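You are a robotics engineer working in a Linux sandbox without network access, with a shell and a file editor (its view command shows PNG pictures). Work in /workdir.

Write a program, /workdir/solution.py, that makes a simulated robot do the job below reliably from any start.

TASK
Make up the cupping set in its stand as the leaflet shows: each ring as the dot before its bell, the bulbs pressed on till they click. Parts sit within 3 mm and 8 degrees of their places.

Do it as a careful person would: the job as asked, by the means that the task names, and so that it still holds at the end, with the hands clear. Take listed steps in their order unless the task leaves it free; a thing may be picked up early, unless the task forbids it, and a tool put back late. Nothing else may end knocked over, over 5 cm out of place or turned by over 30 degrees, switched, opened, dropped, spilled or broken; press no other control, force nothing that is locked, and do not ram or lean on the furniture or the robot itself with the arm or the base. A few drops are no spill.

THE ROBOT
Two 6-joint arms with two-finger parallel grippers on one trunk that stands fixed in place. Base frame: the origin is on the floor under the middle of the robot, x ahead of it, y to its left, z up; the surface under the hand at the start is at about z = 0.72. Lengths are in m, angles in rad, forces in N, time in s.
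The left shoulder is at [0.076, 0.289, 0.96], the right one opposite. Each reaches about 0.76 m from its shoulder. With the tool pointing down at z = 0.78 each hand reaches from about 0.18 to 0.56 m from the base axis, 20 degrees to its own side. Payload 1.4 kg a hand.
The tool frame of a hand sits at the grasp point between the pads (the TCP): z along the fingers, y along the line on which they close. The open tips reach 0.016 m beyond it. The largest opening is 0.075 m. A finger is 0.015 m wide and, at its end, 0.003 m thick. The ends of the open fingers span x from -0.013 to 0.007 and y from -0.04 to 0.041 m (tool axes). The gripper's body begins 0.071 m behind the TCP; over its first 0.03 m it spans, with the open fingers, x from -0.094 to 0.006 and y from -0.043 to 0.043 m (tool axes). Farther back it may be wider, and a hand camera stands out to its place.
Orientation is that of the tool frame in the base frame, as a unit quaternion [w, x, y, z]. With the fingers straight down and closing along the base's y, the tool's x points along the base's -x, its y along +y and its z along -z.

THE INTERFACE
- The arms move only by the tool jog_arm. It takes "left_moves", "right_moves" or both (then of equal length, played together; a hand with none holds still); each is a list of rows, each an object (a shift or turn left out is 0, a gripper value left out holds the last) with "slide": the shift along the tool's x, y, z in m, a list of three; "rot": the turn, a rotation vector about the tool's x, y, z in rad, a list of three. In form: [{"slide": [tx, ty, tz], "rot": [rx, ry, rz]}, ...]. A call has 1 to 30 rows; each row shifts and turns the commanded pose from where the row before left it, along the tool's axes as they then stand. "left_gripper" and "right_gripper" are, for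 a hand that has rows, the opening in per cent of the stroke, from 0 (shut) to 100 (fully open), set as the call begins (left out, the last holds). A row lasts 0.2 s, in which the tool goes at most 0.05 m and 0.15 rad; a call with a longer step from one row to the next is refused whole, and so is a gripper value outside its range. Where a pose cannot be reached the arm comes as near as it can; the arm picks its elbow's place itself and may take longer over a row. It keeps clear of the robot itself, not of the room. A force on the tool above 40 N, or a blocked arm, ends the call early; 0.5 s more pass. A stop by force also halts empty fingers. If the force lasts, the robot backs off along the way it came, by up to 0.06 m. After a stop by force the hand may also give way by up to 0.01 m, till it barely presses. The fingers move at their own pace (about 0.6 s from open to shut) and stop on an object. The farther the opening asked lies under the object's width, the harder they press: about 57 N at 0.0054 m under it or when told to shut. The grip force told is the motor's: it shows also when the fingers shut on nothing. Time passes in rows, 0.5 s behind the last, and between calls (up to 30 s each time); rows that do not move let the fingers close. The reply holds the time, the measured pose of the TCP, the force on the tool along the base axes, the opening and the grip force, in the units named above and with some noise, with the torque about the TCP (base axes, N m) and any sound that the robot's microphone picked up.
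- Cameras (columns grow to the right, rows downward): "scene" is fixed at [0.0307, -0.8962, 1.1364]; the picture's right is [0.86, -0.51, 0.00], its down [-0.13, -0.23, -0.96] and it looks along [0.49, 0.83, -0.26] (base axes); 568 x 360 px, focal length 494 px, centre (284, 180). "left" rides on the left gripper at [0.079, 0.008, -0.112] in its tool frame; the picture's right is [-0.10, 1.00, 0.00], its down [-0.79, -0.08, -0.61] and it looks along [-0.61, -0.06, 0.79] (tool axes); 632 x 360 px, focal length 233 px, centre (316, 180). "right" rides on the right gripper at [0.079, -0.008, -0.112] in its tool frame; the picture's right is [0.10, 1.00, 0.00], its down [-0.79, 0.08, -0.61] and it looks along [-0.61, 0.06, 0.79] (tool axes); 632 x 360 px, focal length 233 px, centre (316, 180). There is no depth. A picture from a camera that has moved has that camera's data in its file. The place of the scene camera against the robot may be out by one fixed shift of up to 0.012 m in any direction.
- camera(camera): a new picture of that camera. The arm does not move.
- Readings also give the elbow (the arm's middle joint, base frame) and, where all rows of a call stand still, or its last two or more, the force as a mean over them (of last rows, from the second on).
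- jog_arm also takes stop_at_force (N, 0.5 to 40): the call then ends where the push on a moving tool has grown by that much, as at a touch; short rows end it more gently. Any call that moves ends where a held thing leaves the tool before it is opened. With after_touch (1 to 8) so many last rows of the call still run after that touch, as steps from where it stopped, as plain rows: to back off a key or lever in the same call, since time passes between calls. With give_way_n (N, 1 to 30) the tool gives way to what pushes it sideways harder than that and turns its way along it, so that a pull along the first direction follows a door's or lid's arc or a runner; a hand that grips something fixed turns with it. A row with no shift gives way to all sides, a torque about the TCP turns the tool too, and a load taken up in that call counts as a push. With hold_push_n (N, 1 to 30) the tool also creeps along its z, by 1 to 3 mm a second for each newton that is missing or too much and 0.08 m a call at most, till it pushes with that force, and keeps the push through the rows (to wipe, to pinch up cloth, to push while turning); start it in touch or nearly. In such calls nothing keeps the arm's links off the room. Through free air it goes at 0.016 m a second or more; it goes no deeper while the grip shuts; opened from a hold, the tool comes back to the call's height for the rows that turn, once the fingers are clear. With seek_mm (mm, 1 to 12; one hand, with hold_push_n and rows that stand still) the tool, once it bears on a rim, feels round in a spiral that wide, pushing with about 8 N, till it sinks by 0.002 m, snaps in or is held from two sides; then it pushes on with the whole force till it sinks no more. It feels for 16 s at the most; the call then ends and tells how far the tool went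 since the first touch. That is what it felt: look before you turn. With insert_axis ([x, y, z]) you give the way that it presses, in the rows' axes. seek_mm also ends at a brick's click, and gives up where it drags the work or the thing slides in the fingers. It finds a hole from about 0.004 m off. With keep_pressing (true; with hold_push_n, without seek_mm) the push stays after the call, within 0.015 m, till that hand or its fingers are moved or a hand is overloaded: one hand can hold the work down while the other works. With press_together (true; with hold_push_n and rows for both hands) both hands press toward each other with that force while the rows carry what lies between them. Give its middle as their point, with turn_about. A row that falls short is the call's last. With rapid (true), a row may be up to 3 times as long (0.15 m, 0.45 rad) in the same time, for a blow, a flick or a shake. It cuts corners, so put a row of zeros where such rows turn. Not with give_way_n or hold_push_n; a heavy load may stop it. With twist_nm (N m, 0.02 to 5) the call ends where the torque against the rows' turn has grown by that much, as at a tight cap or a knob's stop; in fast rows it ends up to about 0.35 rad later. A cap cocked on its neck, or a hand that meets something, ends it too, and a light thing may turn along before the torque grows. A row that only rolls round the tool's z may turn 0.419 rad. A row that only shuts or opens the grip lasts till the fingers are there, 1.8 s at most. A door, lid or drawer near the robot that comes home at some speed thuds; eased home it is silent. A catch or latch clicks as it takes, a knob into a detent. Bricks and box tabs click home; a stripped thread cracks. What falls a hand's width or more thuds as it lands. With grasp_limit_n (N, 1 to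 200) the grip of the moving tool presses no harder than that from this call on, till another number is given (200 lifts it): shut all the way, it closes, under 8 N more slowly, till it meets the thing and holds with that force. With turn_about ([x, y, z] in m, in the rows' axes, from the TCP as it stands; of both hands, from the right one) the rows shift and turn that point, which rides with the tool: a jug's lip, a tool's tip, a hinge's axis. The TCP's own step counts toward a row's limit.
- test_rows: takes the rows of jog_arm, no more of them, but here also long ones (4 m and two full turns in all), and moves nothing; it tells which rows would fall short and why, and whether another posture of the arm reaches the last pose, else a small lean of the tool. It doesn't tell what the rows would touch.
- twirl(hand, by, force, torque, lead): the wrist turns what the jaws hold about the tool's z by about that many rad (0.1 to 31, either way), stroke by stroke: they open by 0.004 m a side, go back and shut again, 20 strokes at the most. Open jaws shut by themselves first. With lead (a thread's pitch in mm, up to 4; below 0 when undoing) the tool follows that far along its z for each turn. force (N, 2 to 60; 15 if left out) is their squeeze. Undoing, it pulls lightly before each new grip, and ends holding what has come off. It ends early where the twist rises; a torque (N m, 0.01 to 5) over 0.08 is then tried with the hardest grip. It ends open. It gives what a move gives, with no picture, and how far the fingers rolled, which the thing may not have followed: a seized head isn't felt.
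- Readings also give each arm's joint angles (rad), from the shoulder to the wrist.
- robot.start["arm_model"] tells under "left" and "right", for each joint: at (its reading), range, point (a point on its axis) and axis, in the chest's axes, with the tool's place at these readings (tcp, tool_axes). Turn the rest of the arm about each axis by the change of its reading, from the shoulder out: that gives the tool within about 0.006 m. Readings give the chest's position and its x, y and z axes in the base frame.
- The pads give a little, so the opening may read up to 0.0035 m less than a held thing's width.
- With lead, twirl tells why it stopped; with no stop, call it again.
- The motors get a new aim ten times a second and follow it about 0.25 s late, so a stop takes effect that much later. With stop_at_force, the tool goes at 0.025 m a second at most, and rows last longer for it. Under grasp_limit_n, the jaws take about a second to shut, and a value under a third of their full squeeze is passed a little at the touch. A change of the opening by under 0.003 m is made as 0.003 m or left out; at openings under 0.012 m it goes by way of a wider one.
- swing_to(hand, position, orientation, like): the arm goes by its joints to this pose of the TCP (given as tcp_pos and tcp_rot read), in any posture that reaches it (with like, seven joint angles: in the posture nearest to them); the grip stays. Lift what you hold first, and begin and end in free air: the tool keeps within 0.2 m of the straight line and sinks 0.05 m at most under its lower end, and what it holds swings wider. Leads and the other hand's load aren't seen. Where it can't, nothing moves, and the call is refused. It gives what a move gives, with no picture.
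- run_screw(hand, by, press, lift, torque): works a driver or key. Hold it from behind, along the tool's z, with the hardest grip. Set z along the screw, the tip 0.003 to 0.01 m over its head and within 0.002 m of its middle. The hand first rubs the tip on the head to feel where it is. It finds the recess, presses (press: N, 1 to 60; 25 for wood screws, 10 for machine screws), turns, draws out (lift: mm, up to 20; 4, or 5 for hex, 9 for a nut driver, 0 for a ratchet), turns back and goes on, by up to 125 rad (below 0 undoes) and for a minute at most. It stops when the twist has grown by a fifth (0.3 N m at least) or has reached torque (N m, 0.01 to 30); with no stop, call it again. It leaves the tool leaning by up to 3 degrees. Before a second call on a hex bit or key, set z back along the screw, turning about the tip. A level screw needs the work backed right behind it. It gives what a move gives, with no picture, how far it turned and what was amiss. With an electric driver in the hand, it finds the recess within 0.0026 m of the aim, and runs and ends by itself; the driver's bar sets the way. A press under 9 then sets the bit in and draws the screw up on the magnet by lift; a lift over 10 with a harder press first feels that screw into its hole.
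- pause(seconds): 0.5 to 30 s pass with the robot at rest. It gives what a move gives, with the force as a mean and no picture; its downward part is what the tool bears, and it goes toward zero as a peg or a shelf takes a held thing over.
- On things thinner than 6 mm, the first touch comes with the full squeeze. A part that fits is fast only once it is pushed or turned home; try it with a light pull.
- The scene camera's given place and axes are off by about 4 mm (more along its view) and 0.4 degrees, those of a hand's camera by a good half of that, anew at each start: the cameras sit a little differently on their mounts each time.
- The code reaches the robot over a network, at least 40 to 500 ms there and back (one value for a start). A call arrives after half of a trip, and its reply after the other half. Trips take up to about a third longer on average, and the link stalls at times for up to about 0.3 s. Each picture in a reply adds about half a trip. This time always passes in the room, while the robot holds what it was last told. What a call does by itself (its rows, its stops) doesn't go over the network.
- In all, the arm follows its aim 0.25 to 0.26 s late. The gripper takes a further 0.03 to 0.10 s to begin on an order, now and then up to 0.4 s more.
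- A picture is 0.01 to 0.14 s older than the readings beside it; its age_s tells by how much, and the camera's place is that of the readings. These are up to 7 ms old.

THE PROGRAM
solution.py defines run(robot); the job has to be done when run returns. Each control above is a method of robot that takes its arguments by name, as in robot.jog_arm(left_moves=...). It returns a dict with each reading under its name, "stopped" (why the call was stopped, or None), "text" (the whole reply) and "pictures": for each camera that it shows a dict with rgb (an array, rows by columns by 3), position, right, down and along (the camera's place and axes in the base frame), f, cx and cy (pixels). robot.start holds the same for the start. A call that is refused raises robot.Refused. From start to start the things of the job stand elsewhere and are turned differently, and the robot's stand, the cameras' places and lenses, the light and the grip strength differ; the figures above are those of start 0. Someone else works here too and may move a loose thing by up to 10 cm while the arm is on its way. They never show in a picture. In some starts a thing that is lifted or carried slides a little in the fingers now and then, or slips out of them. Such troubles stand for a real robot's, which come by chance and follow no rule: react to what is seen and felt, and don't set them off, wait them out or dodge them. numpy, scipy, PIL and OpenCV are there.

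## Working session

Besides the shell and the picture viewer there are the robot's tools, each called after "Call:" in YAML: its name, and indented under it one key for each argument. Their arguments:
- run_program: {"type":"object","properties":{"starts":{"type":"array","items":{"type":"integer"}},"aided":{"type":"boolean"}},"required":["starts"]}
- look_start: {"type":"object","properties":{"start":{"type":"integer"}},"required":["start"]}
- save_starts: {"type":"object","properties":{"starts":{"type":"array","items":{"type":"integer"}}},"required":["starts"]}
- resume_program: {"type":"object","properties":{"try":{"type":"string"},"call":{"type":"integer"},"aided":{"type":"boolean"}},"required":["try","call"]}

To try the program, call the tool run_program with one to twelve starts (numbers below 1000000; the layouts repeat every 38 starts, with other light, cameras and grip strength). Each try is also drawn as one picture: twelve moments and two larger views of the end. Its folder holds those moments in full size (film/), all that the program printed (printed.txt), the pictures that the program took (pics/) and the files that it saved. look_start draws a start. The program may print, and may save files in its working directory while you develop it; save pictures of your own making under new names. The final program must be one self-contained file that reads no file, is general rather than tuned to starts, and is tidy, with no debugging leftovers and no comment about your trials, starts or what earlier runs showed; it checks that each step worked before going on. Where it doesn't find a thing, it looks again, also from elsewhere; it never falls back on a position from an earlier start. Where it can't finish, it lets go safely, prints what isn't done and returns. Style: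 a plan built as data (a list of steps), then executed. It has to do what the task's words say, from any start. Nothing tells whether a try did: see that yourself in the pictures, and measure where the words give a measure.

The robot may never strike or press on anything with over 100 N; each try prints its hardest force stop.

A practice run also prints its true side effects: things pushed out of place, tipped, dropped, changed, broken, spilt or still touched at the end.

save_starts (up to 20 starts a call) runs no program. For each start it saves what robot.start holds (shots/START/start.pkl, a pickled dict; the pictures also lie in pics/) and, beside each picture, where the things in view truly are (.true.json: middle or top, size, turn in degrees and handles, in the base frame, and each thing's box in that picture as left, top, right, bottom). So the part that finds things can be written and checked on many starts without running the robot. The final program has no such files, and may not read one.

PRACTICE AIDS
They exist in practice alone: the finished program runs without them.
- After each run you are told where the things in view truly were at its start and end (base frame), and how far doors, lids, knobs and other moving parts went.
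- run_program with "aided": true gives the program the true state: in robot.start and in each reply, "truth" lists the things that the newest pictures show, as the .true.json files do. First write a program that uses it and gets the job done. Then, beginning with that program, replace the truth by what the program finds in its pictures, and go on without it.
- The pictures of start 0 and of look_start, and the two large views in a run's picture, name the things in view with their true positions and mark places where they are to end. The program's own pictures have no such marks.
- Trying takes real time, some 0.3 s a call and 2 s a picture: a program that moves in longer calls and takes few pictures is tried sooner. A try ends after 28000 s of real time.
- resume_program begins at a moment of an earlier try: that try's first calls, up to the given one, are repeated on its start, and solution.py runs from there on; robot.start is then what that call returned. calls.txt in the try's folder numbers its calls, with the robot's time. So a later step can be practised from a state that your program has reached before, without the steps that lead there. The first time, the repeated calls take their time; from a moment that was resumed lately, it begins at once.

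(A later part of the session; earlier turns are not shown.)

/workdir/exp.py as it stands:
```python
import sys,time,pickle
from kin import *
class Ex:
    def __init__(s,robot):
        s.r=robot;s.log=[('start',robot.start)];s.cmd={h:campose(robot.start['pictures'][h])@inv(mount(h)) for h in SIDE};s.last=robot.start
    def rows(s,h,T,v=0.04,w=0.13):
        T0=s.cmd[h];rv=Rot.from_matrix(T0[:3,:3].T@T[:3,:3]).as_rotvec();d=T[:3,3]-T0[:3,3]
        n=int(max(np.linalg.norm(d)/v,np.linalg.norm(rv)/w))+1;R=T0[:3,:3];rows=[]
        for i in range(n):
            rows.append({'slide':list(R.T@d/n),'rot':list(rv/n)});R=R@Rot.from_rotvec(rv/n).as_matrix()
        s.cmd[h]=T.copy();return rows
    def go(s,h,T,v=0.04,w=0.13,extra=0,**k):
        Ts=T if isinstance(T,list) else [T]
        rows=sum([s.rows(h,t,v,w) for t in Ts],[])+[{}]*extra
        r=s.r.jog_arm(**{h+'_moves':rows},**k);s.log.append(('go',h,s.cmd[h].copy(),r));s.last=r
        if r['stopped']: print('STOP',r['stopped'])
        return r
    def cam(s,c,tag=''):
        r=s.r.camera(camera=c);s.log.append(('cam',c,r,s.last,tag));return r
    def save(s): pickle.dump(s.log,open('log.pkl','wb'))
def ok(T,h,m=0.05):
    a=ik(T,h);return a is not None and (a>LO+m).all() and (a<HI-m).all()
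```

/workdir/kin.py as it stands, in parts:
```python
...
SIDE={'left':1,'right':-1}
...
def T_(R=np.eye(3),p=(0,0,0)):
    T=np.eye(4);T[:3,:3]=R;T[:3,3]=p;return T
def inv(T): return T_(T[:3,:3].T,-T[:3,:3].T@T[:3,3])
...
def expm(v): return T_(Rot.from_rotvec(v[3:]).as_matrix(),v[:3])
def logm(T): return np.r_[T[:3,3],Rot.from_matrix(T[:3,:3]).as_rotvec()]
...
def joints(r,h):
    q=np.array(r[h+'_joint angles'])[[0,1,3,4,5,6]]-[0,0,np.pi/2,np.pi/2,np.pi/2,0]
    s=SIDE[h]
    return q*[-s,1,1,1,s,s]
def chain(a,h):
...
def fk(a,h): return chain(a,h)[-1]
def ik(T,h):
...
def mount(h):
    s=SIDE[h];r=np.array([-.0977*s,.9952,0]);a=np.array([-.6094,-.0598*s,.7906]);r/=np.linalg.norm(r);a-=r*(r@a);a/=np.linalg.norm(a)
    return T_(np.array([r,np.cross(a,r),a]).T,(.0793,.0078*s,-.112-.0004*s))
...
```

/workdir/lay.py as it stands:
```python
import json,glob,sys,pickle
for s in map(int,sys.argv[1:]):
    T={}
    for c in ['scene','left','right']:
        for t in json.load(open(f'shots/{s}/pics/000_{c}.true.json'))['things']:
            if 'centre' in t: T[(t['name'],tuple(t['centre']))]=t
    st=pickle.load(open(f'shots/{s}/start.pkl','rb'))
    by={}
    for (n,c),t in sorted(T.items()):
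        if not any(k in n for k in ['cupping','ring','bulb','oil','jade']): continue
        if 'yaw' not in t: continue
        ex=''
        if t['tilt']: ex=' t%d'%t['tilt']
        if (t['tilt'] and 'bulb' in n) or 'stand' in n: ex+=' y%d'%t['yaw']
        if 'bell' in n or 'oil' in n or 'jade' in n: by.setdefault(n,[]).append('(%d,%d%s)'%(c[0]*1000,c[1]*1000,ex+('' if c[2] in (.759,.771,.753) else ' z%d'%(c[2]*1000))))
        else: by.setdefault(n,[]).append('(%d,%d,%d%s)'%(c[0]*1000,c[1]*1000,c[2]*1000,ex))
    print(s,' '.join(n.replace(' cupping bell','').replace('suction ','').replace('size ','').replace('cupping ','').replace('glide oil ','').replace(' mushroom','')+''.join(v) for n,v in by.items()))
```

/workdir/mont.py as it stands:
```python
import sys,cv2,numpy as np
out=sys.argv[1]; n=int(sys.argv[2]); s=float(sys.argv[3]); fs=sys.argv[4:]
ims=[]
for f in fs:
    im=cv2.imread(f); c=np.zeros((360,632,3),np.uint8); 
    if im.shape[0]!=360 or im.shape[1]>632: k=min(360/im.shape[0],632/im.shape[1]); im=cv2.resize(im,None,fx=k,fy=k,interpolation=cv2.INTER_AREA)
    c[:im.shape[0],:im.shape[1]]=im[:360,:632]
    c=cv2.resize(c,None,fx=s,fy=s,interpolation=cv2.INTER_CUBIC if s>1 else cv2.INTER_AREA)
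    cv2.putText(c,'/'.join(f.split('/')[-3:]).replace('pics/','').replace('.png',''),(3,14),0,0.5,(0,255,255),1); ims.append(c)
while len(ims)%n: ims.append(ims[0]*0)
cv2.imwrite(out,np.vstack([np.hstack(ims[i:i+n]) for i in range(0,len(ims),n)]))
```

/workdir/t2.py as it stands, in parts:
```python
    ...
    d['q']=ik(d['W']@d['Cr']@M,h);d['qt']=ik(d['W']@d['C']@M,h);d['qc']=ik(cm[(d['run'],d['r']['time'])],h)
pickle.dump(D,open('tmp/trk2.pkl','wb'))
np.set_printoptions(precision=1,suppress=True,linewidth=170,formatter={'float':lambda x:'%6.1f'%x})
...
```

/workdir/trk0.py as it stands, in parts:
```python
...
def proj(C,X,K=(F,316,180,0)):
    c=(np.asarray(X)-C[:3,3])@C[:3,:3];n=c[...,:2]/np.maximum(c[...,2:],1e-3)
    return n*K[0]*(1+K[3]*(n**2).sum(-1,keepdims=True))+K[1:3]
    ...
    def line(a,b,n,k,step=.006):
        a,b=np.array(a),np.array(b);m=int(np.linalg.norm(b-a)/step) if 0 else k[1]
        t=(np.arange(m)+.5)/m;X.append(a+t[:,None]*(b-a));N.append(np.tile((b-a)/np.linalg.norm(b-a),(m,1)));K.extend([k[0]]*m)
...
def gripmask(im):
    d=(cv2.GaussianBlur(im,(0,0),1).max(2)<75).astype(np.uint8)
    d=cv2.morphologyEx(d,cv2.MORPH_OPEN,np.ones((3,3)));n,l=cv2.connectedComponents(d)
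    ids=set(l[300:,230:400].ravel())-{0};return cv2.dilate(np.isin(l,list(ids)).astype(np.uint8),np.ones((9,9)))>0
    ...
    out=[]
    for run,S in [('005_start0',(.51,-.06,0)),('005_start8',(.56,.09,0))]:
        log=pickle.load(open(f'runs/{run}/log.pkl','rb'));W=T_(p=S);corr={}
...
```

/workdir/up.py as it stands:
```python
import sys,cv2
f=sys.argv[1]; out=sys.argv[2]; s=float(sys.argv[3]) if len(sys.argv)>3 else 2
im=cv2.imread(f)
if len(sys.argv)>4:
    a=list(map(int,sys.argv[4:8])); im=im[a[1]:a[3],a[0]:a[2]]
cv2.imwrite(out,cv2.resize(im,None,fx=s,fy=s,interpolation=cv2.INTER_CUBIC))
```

```bash
cd /workdir; cat > t3.py <<'E'
from trk0 import *
D=pickle.load(open('tmp/trk2.pkl','rb'))
np.set_printoptions(precision=1,suppress=True,linewidth=190,formatter={'float':lambda x:'%5.1f'%x})
def torque(q,h):
    Fr=chain(q,h);ms=[(1,(0,0,.13),1.3),(2,(.12,0,.05),1.0),(3,(0,0,-.04),.45),(4,(0,0,0),.4),(5,(0,0,-.06),.7)]
    ax=[2,1,1,1,0,2];t=np.zeros(6)
    for j in range(6):
        for k,c,m in ms:
            if k>=j: t[j]+=np.cross((Fr[k]@[*c,1])[:3]-Fr[j][:3,3],[0,0,-9.81*m])@Fr[j][:3,ax[j]]
    return t
for run in ['005_start0','005_start8']:
  for h in SIDE:
    E=[d for d in D if d['run']==run and d['h']==h];prev=None
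    for d in E: d['dir']=np.zeros(6) if prev is None else np.tanh((d['q']-prev)/.01);prev=d['q'];d['tq']=torque(d['q'],h)
    E=[d for d in E if d['n']>.6*d['tot'] and not d['tag']];M=mount(h);qm=np.mean([d['q'] for d in E],0);tm=np.mean([d['tq'] for d in E],0)
    for use in ['o','om','omb','oms','omg','omsb','omgb','omsgb','omsgbw']:
        def f(v,prior=True):
            P=dict(zip('omsgbw',v.reshape(6,6)*np.array([[c in use] for c in 'omsgbw'])));out=[]
            for d in E:
                q=d['q']+P['o']+P['s']*(d['tq']-tm)+P['g']*(d['q']-qm)+P['b']*d['dir']
                out.append(logm(inv(expm(P['w'])@fk(q,h)@expm(P['m']))@d['W']@d['C']@inv(M))*[1e3,1e3,1e3,200,200,200])
            return np.r_[np.ravel(out),v*5]
        r=least_squares(f,np.zeros(36));res=r.fun[:-36].reshape(-1,6)
        print(run,h,use.ljust(6),len(E),res.std(0)*[1,1,1,5,5,5],*( [c+str(r.x.reshape(6,6)['omsgbw'.index(c)]*1000) for c in use] if use in('omsgb',) else []))
E
python3 t3.py
cat > t4.py <<'E'
from trk0 import *
D=pickle.load(open('tmp/trk2.pkl','rb'))
np.set_printoptions(precision=1,suppress=True,linewidth=190,formatter={'float':lambda x:'%5.1f'%x})
E=[d for d in D if d['run']=='005_start0' and d['h']=='right' and d['tag']];d0=E[0];M=inv(mount('right'))
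for d in E: print((d['qc']-d0['qc'])*1000,(d['q']-d0['qc'])*1000,(d['qt']-d0['qt'])*1000,((d['Cr']@M)[:3,3]-(d0['Cr']@M)[:3,3])*1000,((d['C']@M)[:3,3]-(d0['C']@M)[:3,3])*1000)
E
python3 t4.py
```

```text
005_start0 left o      24 [  0.8   0.8   0.9   1.9   3.2   1.5]
005_start0 left om     24 [  0.7   0.8   0.8   2.3   3.3   1.8]
005_start0 left omb    24 [  0.7   0.7   0.7   2.3   3.3   1.7]
005_start0 left oms    24 [  0.5   0.7   0.7   2.0   2.3   1.9]
005_start0 left omg    24 [  0.6   0.7   0.7   1.9   2.3   1.9]
005_start0 left omsb   24 [  0.5   0.6   0.7   1.9   2.2   1.8]
005_start0 left omgb   24 [  0.5   0.4   0.7   1.7   2.3   1.9]
005_start0 left omsgb  24 [  0.5   0.4   0.6   1.7   2.2   1.9] o[  7.1  -3.3   0.5   7.4 -19.5  -7.8] m[ -1.1   1.0   1.4  -1.0  -7.0   7.8] s[  0.0   1.3  -0.8   6.6  96.5   0.0] g[  5.4  -7.0  -4.5  -6.8  24.1   2.5] b[ -1.6   0.7   0.4   0.6   0.1   0.4]
005_start0 left omsgbw 24 [  0.4   0.3   0.3   1.4   1.4   1.2]
005_start0 right o      24 [  2.2   3.4   2.5   3.3   3.6   2.0]
005_start0 right om     24 [  2.5   3.3   2.0   3.6   3.5   2.4]
005_start0 right omb    24 [  2.3   2.8   1.9   3.5   4.1   2.6]
005_start0 right oms    24 [  1.8   3.3   1.2   4.2   5.4   1.9]
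005_start0 right omg    24 [  1.7   1.3   1.5   3.5   5.9   6.3]
005_start0 right omsb   24 [  1.7   2.7   1.3   3.8   5.4   3.0]
005_start0 right omgb   24 [  1.6   1.2   1.5   3.3   6.0   6.1]
005_start0 right omsgb  24 [  1.3   1.3   1.3   3.3   5.4   6.1] o[-18.5  38.5 -37.3  50.5  31.6  14.0] m[  3.3   1.9   0.5  -3.2   4.0 -14.1] s[ -0.0 -10.3  12.5  11.3 -62.8   0.0] g[-20.9  63.0   0.6   2.6 -20.5  -6.2] b[ -2.0  -0.2   0.2   1.9  -1.8  -0.6]
005_start0 right omsgbw 24 [  0.3   0.5   0.4   1.0   1.1   1.4]
005_start8 left o      24 [  0.7   1.1   0.9   3.1   3.2   2.5]
005_start8 left om     24 [  0.8   1.1   0.8   3.1   3.2   2.3]
005_start8 left omb    24 [  0.8   0.8   0.8   2.9   3.0   2.7]
005_start8 left oms    24 [  0.6   1.0   0.7   3.1   2.3   2.1]
005_start8 left omg    24 [  0.6   0.6   0.7   2.8   2.4   3.4]
005_start8 left omsb   24 [  0.5   0.7   0.6   3.0   1.9   2.5]
005_start8 left omgb   24 [  0.6   0.6   0.7   2.8   2.1   3.2]
005_start8 left omsgb  24 [  0.5   0.5   0.6   2.7   1.9   3.2] o[ -3.1   4.2 -11.8  16.8   2.0 -25.7] m[  1.1   0.4   0.9   1.0  -0.8  25.7] s[  0.0   0.2   4.5  10.0  13.1   0.0] g[ -6.2  -5.6   0.1   1.8   3.2  -2.5] b[ -0.8   1.9   0.3   0.2  -0.3  -1.1]
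005_start8 left omsgbw 24 [  0.3   0.4   0.4   1.0   1.8   1.2]
[  0.0   0.0   0.0   0.0   0.0   0.0] [  3.2 -15.6  22.6 -12.8   1.2   0.6] [  0.0   0.0   0.0   0.0   0.0   0.0] [  0.0   0.0   0.0] [  0.0   0.0   0.0]
[  4.2   3.2  -5.1   2.0  -1.6  -3.8] [  8.1  -7.7  10.3  -7.4  -0.1  -2.4] [  0.2   9.1 -13.5   6.1  -0.6  -2.6] [  0.7   2.8  -0.1] [  1.7   0.9  -0.4]
[  8.3   6.4 -10.3   4.0  -3.2  -7.7] [  8.8  -5.0   3.8  -5.3  -0.4  -3.3] [  0.4  12.3 -20.2   8.6  -0.4  -3.1] [  1.8   3.6   0.5] [  2.7   1.4   0.0]
[ 12.4   9.6 -15.5   6.0  -4.8 -11.5] [ 13.0   0.8  -1.7  -5.2  -2.7  -9.6] [  6.8  17.8 -25.1   8.4  -3.6 -10.1] [  2.1   5.7  -0.5] [  2.5   4.3  -1.0]
[ 16.6  12.9 -20.8   8.1  -6.4 -15.2] [ 18.0   8.0 -11.9  -1.9  -4.3 -12.7] [  9.8  24.2 -33.8  10.3  -4.5 -12.8] [  2.7   8.5  -0.8] [  3.5   6.2  -1.4]
[ 12.4   9.6 -15.5   6.0  -4.8 -11.5] [ 14.5   7.0 -12.3  -0.1  -3.7 -11.6] [  9.8  24.6 -35.7  12.6  -4.5 -12.6] [  3.2   6.9  -0.3] [  3.5   6.2  -1.1]
[  8.3   6.4 -10.3   4.0  -3.2  -7.7] [ 12.5   7.2  -8.4  -1.0  -3.3  -9.1] [  8.9  24.6 -31.6  12.2  -4.3  -9.8] [  2.7   5.6  -1.5] [  2.6   5.3  -2.3]
[  4.2   3.2  -5.1   2.0  -1.6  -3.8] [  8.7   5.9  -3.3  -1.3  -3.1  -5.3] [  4.1  24.8 -28.0  12.5  -4.4  -6.1] [  2.2   3.3  -2.4] [  2.5   2.6  -3.4]
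[  0.0   0.0   0.0   0.0   0.0   0.0] [  4.2   6.1  -0.9  -1.4  -2.4  -2.0] [  0.9  24.8 -26.0  13.1  -4.2  -3.3] [  2.4   1.1  -3.2] [  2.4   0.9  -4.0]
[ -4.2  -3.1   5.0  -1.9   1.6   3.8] [ -0.4   5.0  -1.0   0.3  -1.2   1.8] [ -3.1  24.9 -26.7  15.6  -3.4  -0.0] [  3.0  -0.9  -2.8] [  2.8  -0.9  -3.9]
[ -8.4  -6.2  10.0  -3.8   3.3   7.7] [ -4.7   1.6   5.5  -0.8  -1.5   5.3] [ -7.9  20.7 -19.7  13.4  -3.0   4.1] [  2.6  -3.5  -3.1] [  2.6  -3.5  -4.0]
[-10.2   0.7  -1.1   0.3   4.0   9.4] [ -7.6   2.2   5.4  -0.8  -0.2   7.8] [-10.7  20.7 -19.7  13.5  -1.9   6.5] [  3.0  -4.6  -3.4] [  3.1  -4.6  -3.9]
[-12.1   7.7 -12.3   4.6   4.7  11.1] [-10.3   3.4 -10.8   2.2   1.1  10.1] [-13.3  20.8 -35.0  15.9  -0.7   8.9] [  7.3  -4.0   0.7] [  7.3  -4.0   0.2]
[-13.9  14.7 -23.6   8.8   5.4  12.8] [-13.0  11.4 -16.4   2.5   2.1  12.2] [-16.3  29.0 -42.1  17.9   0.7  11.7] [  8.6  -4.7  -1.2] [  8.7  -4.8  -1.5]
[-15.7  21.8 -35.1  13.2   6.1  14.5] [-12.5  18.5 -30.0   6.8   2.1  12.4] [-16.0  36.0 -55.1  21.5   0.2  11.2] [ 10.9  -3.4  -0.6] [ 10.9  -3.7  -1.0]
[-13.9  14.7 -23.6   8.8   5.4  12.8] [-12.0  18.4 -29.0   6.3   1.9  12.1] [-16.1  35.9 -53.6  20.7   0.4  11.5] [ 10.6  -3.4  -0.8] [ 10.7  -3.8  -1.3]
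[-12.1   7.7 -12.3   4.6   4.7  11.1] [-10.4  18.0 -12.6   1.2   1.7  11.9] [-16.1  36.2 -38.2  16.7   0.6  11.2] [  6.8  -4.2  -5.2] [  7.1  -5.3  -5.6]
[-10.2   0.7  -1.1   0.3   4.0   9.4] [ -8.7   9.0  -3.8   1.3   1.3  11.6] [-16.2  28.3 -28.4  15.1   0.7  11.6] [  4.8  -4.3  -3.8] [  5.4  -6.1  -4.9]
[ -8.4  -6.2  10.0  -3.8   3.3   7.7] [ -6.9   3.5   6.2  -2.9   0.7   9.7] [-16.1  22.6 -18.2  11.2   0.7  10.5] [  3.0  -4.2  -4.1] [  3.8  -6.7  -5.1]
[ -6.5 -13.1  21.0  -7.9   2.5   6.0] [ -5.1  -1.4  10.4  -2.1   1.2   7.5] [-13.0  17.2 -13.4  11.3   0.1   6.6] [  1.6  -3.8  -3.2] [  2.3  -5.7  -4.1]
[ -4.6 -20.0  31.9 -12.0   1.8   4.2] [ -2.4  -9.2  26.2  -8.7   0.6   5.4] [-10.6   9.5   0.7   6.5   0.0   4.8] [ -1.3  -3.7  -4.1] [ -0.5  -5.6  -4.6]
[ -4.6 -22.3  27.2  -5.0   1.8   4.2] [ -3.4 -11.8  24.7  -5.2   1.2   5.9] [-10.9   5.6   2.7   7.3   0.4   5.5] [ -1.2  -4.1  -2.7] [ -0.8  -5.9  -3.5]
[ -4.6 -24.5  22.5   2.0   1.8   4.2] [ -3.6 -14.2  24.0  -0.5   1.1   5.8] [-10.6   4.2  -0.1  13.0   0.1   5.1] [ -1.8  -4.5  -1.7] [ -1.2  -5.9  -2.3]
[ -4.6 -26.7  17.7   8.9   1.8   4.2] [ -3.0 -15.8  15.7   8.9   0.9   5.4] [-10.6   2.6  -8.1  22.1   0.1   4.9] [ -1.5  -4.1   1.0] [ -0.8  -5.8   0.3]
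[ -4.6 -28.9  12.9  16.0   1.8   4.2] [ -6.3 -19.9  14.4  13.0   1.7   6.3] [-10.8  -1.2  -9.6  26.6   0.4   5.3] [ -1.1  -5.4   2.9] [ -1.0  -5.9   2.2]
[ -4.6 -26.7  17.7   8.9   1.8   4.2] [ -3.9 -18.9  13.5  11.2   1.0   5.5] [-10.9  -0.8 -10.4  25.2   0.5   5.5] [ -1.0  -4.3   2.8] [ -0.5  -5.7   2.3]
[ -4.6 -24.5  22.5   2.0   1.8   4.2] [ -4.0 -18.9  14.8   6.9   1.3   6.0] [-11.1  -1.5  -8.1  19.5   0.6   5.5] [ -0.4  -4.0   2.7] [  0.2  -5.5   2.1]
[ -4.6 -22.3  27.2  -5.0   1.8   4.2] [ -5.1 -18.3  22.8  -1.0   1.3   6.2] [-10.4  -0.8  -0.4  12.4  -0.2   4.8] [ -0.8  -4.7   0.5] [ -0.6  -5.6  -0.0]
[ -4.6 -20.0  31.9 -12.0   1.8   4.2] [ -2.6 -18.2  26.0  -7.1   0.6   5.5] [-10.8  -1.3   4.8   4.7   0.2   5.1] [ -0.8  -3.6  -0.2] [ -0.3  -5.6  -1.0]
[ -4.6 -17.7  36.5 -18.9   1.8   4.2] [ -4.2 -18.9  33.2 -12.8   1.1   5.7] [-10.8  -0.7   9.3   0.6   0.4   5.1] [ -1.3  -4.5  -1.7] [ -0.7  -5.8  -2.3]
[ -4.6 -15.3  41.0 -25.8   1.8   4.2] [ -3.7 -18.3  42.2 -23.8   1.1   5.7] [-10.8  -0.0  16.7  -8.4   0.4   5.2] [ -1.6  -4.4  -4.0] [ -0.9  -5.9  -4.4]Traceback (most recent call last):
  File "/workdir/t3.py", line 14, in <module>
    for d in E: d['dir']=np.zeros(6) if prev is None else np.tanh((d['q']-prev)/.01);prev=d['q'];d['tq']=torque(d['q'],h)
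                                                                   ~~~~~~^~~~~
TypeError: unsupported operand type(s) for -: 'NoneType' and 'float'
```

```bash
cd /workdir; cat > t3.py <<'E'
from trk0 import *
D=pickle.load(open('tmp/trk2.pkl','rb'))
np.set_printoptions(precision=1,suppress=True,linewidth=220,formatter={'float':lambda x:'%4.1f'%x})
def torque(q,h):
    Fr=chain(q,h);ms=[(1,(0,0,.13),1.3),(2,(.12,0,.05),1.0),(3,(0,0,-.04),.45),(4,(0,0,0),.4),(5,(0,0,-.06),.7)]
    ax=[2,1,1,1,0,2];t=np.zeros(6)
    for j in range(6):
        for k,c,m in ms:
            if k>=j: t[j]+=np.cross((Fr[k]@[*c,1])[:3]-Fr[j][:3,3],[0,0,-9.81*m])@Fr[j][:3,ax[j]]
    return t
for run in ['005_start0','005_start8']:
  for h in SIDE:
    E=[d for d in D if d['run']==run and d['h']==h];prev=None
    for d in E: d['q']=joints(d['r'],h) if d['q'] is None else d['q'];d['dir']=np.zeros(6) if prev is None else np.tanh((d['q']-prev)/.01);prev=d['q'];d['tq']=torque(d['q'],h)
    E=[d for d in E if d['n']>.6*d['tot'] and not d['tag']];M=mount(h)
    for use in ['ow','owm','owms','owmb','owmsb','owmsbg']:
        def f(v,prior=True):
            P=dict(zip('omsgbw',v.reshape(6,6)*np.array([[c in use] for c in 'omsgbw'])));out=[]
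            for d in E:
                q=d['q']+P['o']+P['s']*(d['tq'])+P['g']*(d['q'])+P['b']*d['dir'];B=T_(p=(.06,.3*SIDE[h],.9))
                out.append(logm(inv(B@expm(P['w'])@inv(B)@fk(q,h)@expm(P['m']))@d['W']@d['C']@inv(M))*[1e3,1e3,1e3,300,300,300])
            return np.r_[np.ravel(out),(v.reshape(6,6)*np.array([10,100,30,30,30,10])[:,None]).ravel()]
        r=least_squares(f,np.zeros(36));res=r.fun[:-36].reshape(-1,6)
        print(run,h,use.ljust(6),len(E),res.std(0)*[1,1,1,3.3,3.3,3.3],*( ['\n    ']+[c+str(r.x.reshape(6,6)['omsgbw'.index(c)]*1000) for c in use] if use in('owmsb',) else []))
E
python3 t3.py
```

```text
005_start0 left ow     24 [ 0.6  0.8  0.5  1.5  2.8  1.3]
005_start0 left owm    24 [ 0.5  0.7  0.5  1.6  2.7  1.3]
005_start0 left owms   24 [ 0.4  0.7  0.4  1.6  1.3  1.4]
005_start0 left owmb   24 [ 0.5  0.5  0.4  1.3  2.5  1.4]
005_start0 left owmsb  24 [ 0.4  0.4  0.4  1.4  1.2  1.4] 
     o[ 3.2  3.2 -11.5 -4.3 -22.7 -12.3] w[-1.3  2.0  1.3  5.1 -3.1  3.2] m[-0.7  0.5  0.9  1.6 -3.3  0.1] s[ 0.0  0.3  1.0  8.6 11.4  0.0] b[-1.4 -0.1 -0.3  0.2 -0.4 -0.2]
005_start0 left owmsbg 24 [ 0.4  0.4  0.3  1.3  1.3  1.2]
005_start0 right ow     24 [ 1.2  1.5  0.8  2.6  2.6  1.9]
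005_start0 right owm    24 [ 0.6  0.8  0.5  1.7  2.4  2.2]
005_start0 right owms   24 [ 0.5  0.8  0.5  1.2  1.3  1.9]
005_start0 right owmb   24 [ 0.5  0.5  0.4  1.2  2.1  1.5]
005_start0 right owmsb  24 [ 0.4  0.5  0.4  1.0  1.2  1.4] 
     o[-5.7 -2.6 -7.4 57.3 39.7 19.3] w[12.5 -1.4 -4.1 -5.1 -9.1 -5.7] m[ 2.8  3.3  0.9  1.3 -0.2 -0.3] s[ 0.0  0.6  1.2  7.9 22.3 -0.0] b[-2.0 -0.4 -0.1  0.2 -1.3 -0.8]
005_start0 right owmsbg 24 [ 0.3  0.5  0.4  0.9  1.1  1.3]
005_start8 left ow     24 [ 0.7  0.7  0.4  1.3  2.9  1.2]
005_start8 left owm    24 [ 0.7  0.7  0.4  1.2  2.7  1.3]
005_start8 left owms   24 [ 0.5  0.6  0.4  0.9  1.7  1.2]
005_start8 left owmb   24 [ 0.6  0.6  0.4  1.3  2.3  1.2]
005_start8 left owmsb  24 [ 0.4  0.5  0.4  1.0  1.7  1.1] 
     o[-0.9  6.4 -17.3 14.7 -1.0 -49.7] w[ 2.5 -0.8 -1.6  2.6 -14.3 -1.0] m[ 0.7 -0.5  0.6  3.7 -1.5  0.5] s[-0.0  0.4  2.1  9.0 16.1 -0.0] b[-1.1 -0.1 -0.5 -0.2 -0.4 -0.5]
005_start8 left owmsbg 24 [ 0.4  0.5  0.4  0.9  1.7  1.1]
005_start8 right ow     19 [ 1.6  2.8  0.9  3.5  2.9  1.4]
005_start8 right owm    19 [ 0.7  0.9  0.5  1.6  2.7  1.8]
005_start8 right owms   19 [ 0.6  0.8  0.5  1.2  1.3  1.4]
005_start8 right owmb   19 [ 0.5  0.6  0.5  1.0  2.2  1.4]
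005_start8 right owmsb  19 [ 0.4  0.5  0.5  1.0  1.1  1.1] 
     o[-0.1 12.0 -6.7 75.0  4.6 66.4] w[17.4  0.2 -6.3 -4.2 -23.5 -0.1] m[ 4.5  2.2 -4.4  0.9  3.1 -0.8] s[-0.0  0.7  0.5  7.2 23.9  0.0] b[-1.7 -0.0  0.4 -0.2 -0.7 -0.3]
005_start8 right owmsbg 19 [ 0.4  0.5  0.4  1.0  1.1  1.0]
```

```bash
cd /workdir
python3 - <<'E'
import cv2,numpy as np
rows=[]
for h in ['left','right']:
    ims=[cv2.imread(f'/workdir/shots/{s}/pics/000_{h}.png') for s in range(40)]
    m=np.mean([(im.max(2)<70) for im in ims],0)
    rows.append(cv2.cvtColor((m*255).astype(np.uint8),cv2.COLOR_GRAY2BGR)[130:,100:540])
import pickle
D=pickle.load(open('/workdir/tmp/trk2.pkl','rb'))
a=[d for d in D if d['run']=='005_start0' and d['h']=='right']
g=lambda im:((im[...,::-1]/255.)**.55*255).astype(np.uint8)[130:,100:540]
o=np.vstack([np.hstack(rows),np.hstack([g(a[1]['im']),g(a[3]['im'])])])
cv2.imwrite('/workdir/tmp/a.png',cv2.resize(o,None,fx=2,fy=2,interpolation=cv2.INTER_CUBIC));print(a[1]['r']['right_width'],a[3]['r']['right_width'])
E
```

```text
0.075 0.0226
```

View /workdir/tmp/a.png

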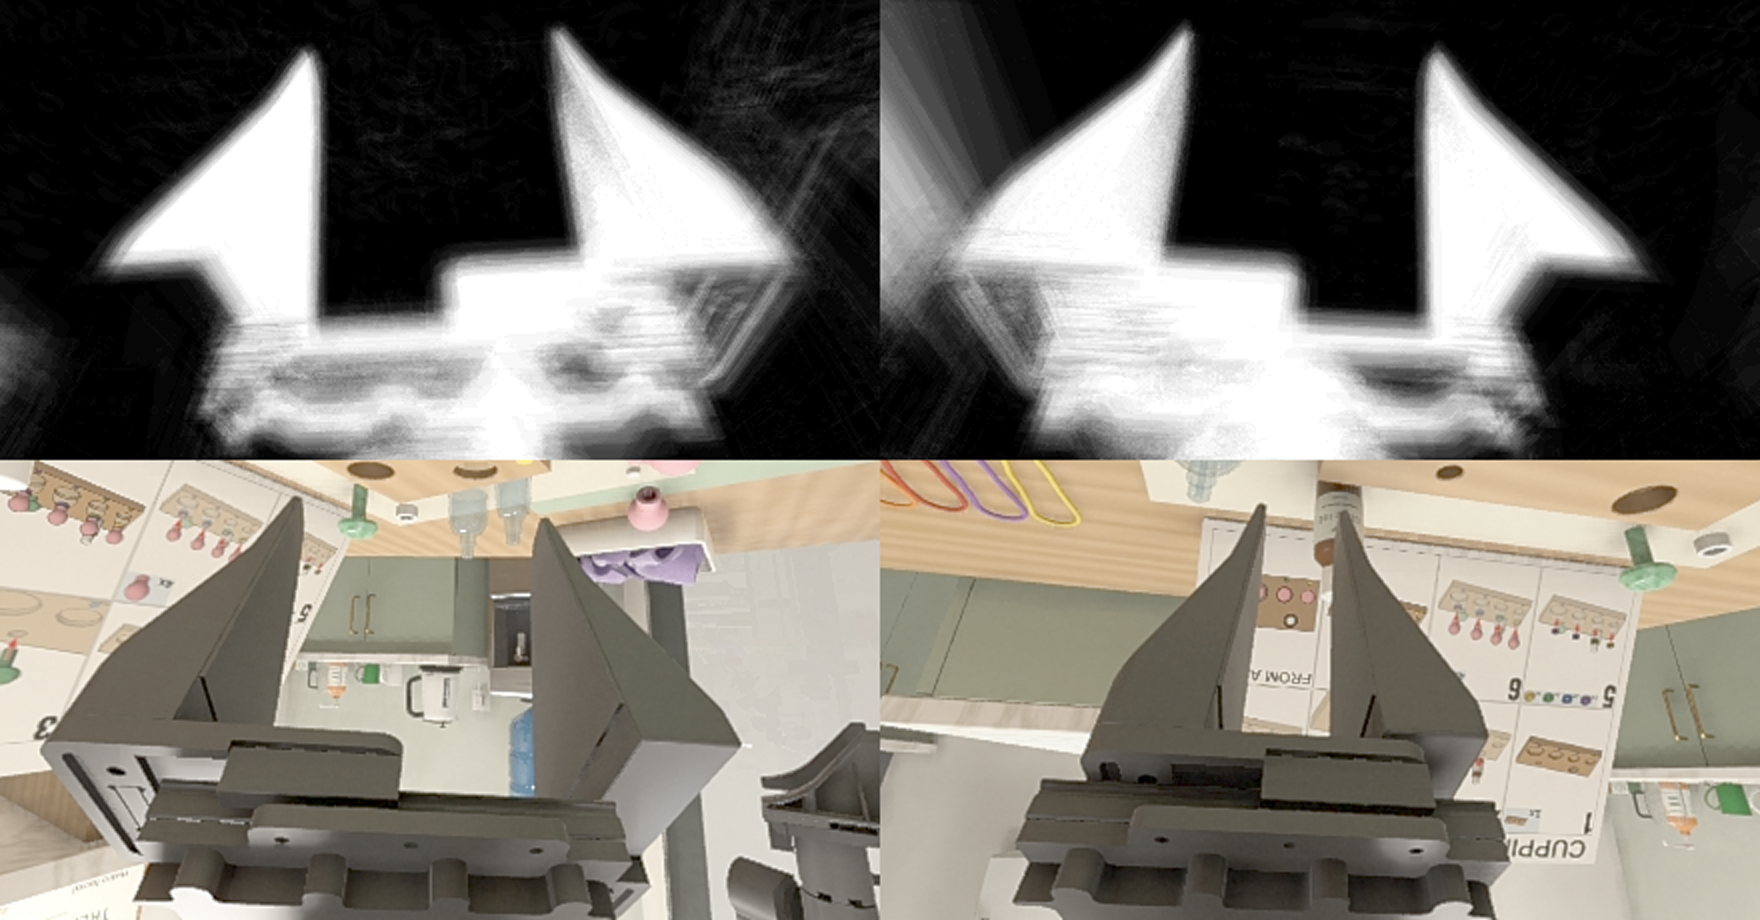

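```bash
cd /workdir; cat > t5.py <<'E'
from trk0 import *
D=pickle.load(open('tmp/trk2.pkl','rb'));D=[d for d in D if d['n']>.6*d['tot']]
objs=[('005_start0',(.478,-.26,.728)),('005_start0',(.555,-.26,.728)),('005_start0',(.547,.14,.728)),('005_start0',(.49,.116,.728)),('005_start0',(.613,-.173,.728)),('005_start0',(.623,.072,.728)),('005_start8',(.452,-.055,.728)),('005_start8',(.67,.086,.728)),('005_start8',(.688,.216,.728)),('005_start0',(.296,-.037,.72))]
out=[]
for run,p in objs:
    p=np.array(p);best=[]
    for d in D:
        if d['run']!=run: continue
        C=d['W']@d['C'];u=proj(C,[p,p+[0,0,.06],p+[0,0,.03]])
        if not((u>15).all() and (u<[617,345]).all()) or gripmask(d['im'])[u[:,1].astype(int),u[:,0].astype(int)].any(): continue
        v=p+[0,0,.03]-C[:3,3];best.append((np.linalg.norm(u[0]-u[1])*(np.hypot(*v[:2])/np.linalg.norm(v))**2,C,d['im'],v))
    _,C,im,v=max(best,key=lambda x:x[0]);s=np.array([v[1],-v[0],0])/np.hypot(*v[:2])
    a,z=np.meshgrid(np.arange(-.035,.035,.0002),np.arange(.095,-.015,-.0002));u=proj(C,p+a[...,None]*s+z[...,None]*[0,0,1]).astype(np.float32)-.5
    o=cv2.remap(im[...,::-1],u[...,0],u[...,1],cv2.INTER_CUBIC)
    for k in range(0,10): cv2.line(o,(0,475-50*k),(14,475-50*k),(0,0,255))
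    for k in range(-3,4): cv2.line(o,(175+50*k,535),(175+50*k,550),(0,0,255))
    cv2.putText(o,'%d deg %dmm'%(np.degrees(np.arctan2(-v[2],np.hypot(*v[:2]))),np.linalg.norm(v)*1000),(20,15),0,.5,(255,0,0));out.append(o[:550,:350])
cv2.imwrite('tmp/a.png',np.vstack([np.hstack(out[:5]),np.hstack(out[5:])]))
E
python3 t5.py
```

```text
(no output)
```

View /workdir/tmp/a.png

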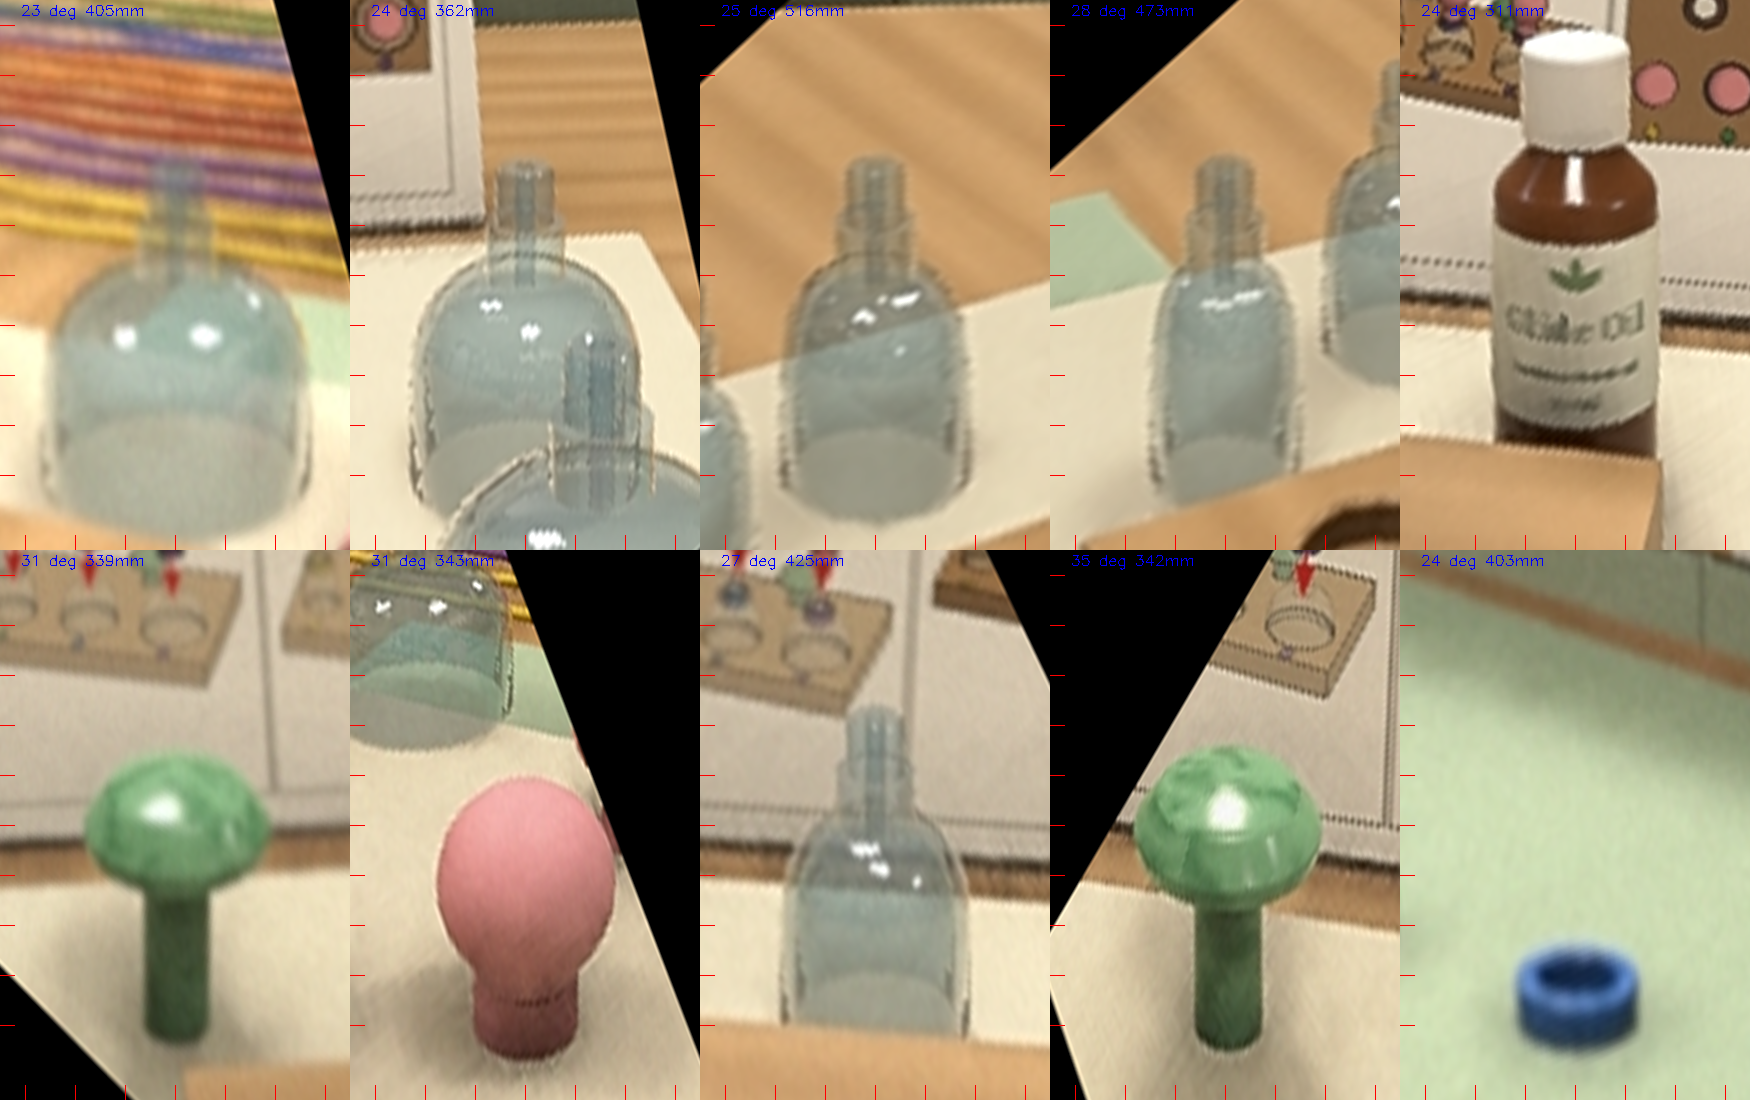

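```bash
cd /workdir; for r in 005_start0 005_start8; do stat -c '%y %n' runs/$r/solution.py runs/$r/pics/000_scene.png runs/$r/log.pkl runs/$r/film.png; done
cat > t6.py <<'E'
from trk0 import *
# stiffness from force readings
A=[];B=[]
for run in ['005_start0','005_start8']:
    log=pickle.load(open(f'runs/{run}/log.pkl','rb'))
    for e in log:
        if e[0]!='go': continue
        h=e[1];r=e[3];qc=ik(e[2],h);q=joints(r,h)
        if qc is None or abs(qc-q).max()>.04: continue
        Fr=chain(q,h);ax=[2,1,1,1,0,2];p=Fr[-1][:3,3]
        tau=np.array([Fr[j][:3,ax[j]]@(np.cross(p-Fr[j][:3,3],r[h+'_contact_force'])+r[h+'_wrist_torque']) for j in range(6)])
        A.append(q-qc);B.append(tau)
A=np.array(A);B=np.array(B)
for j in range(6):
    k=np.polyfit(A[:,j],B[:,j],1);print(j,k,np.corrcoef(A[:,j],B[:,j])[0,1],A[:,j].mean(),A[:,j].std(),B[:,j].std())
E
python3 t6.py
```

```text
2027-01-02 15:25:03.038303202 +0000 runs/005_start0/solution.py
1970-01-01 00:00:00.000000000 +0000 runs/005_start0/pics/000_scene.png
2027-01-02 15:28:42.367432299 +0000 runs/005_start0/log.pkl
1970-01-01 00:00:00.000000000 +0000 runs/005_start0/film.png
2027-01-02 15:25:03.783956185 +0000 runs/005_start8/solution.py
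1970-01-01 00:00:00.000000000 +0000 runs/005_start8/pics/000_scene.png
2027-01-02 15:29:08.815433415 +0000 runs/005_start8/log.pkl
1970-01-01 00:00:00.000000000 +0000 runs/005_start8/film.png
0 [ 9.5478 -0.001 ] 0.12518714475375553 0.0006808964521001451 0.0036369192095237427 0.2773803815930205
1 [-19.7415   0.0488] -0.2793280821197365 -0.0008477188047586455 0.007179644255061012 0.507420866108615
2 [50.1462 -0.0915] 0.34242607055555824 0.00254214159537396 0.00826680750339399 1.2106242189410568
3 [-41.1933  -0.0812] -0.26585051975918966 -0.0024395607896768104 0.006066090253200396 0.9399353888591931
4 [-3.8794  0.0007] -0.13125749923335067 0.0001814334193537439 0.0036667671229810963 0.1083747324811467
5 [ 2.1087 -0.0029] 0.11008895554278943 -0.0004973737211388767 0.003886099523597216 0.07443555129529345
```

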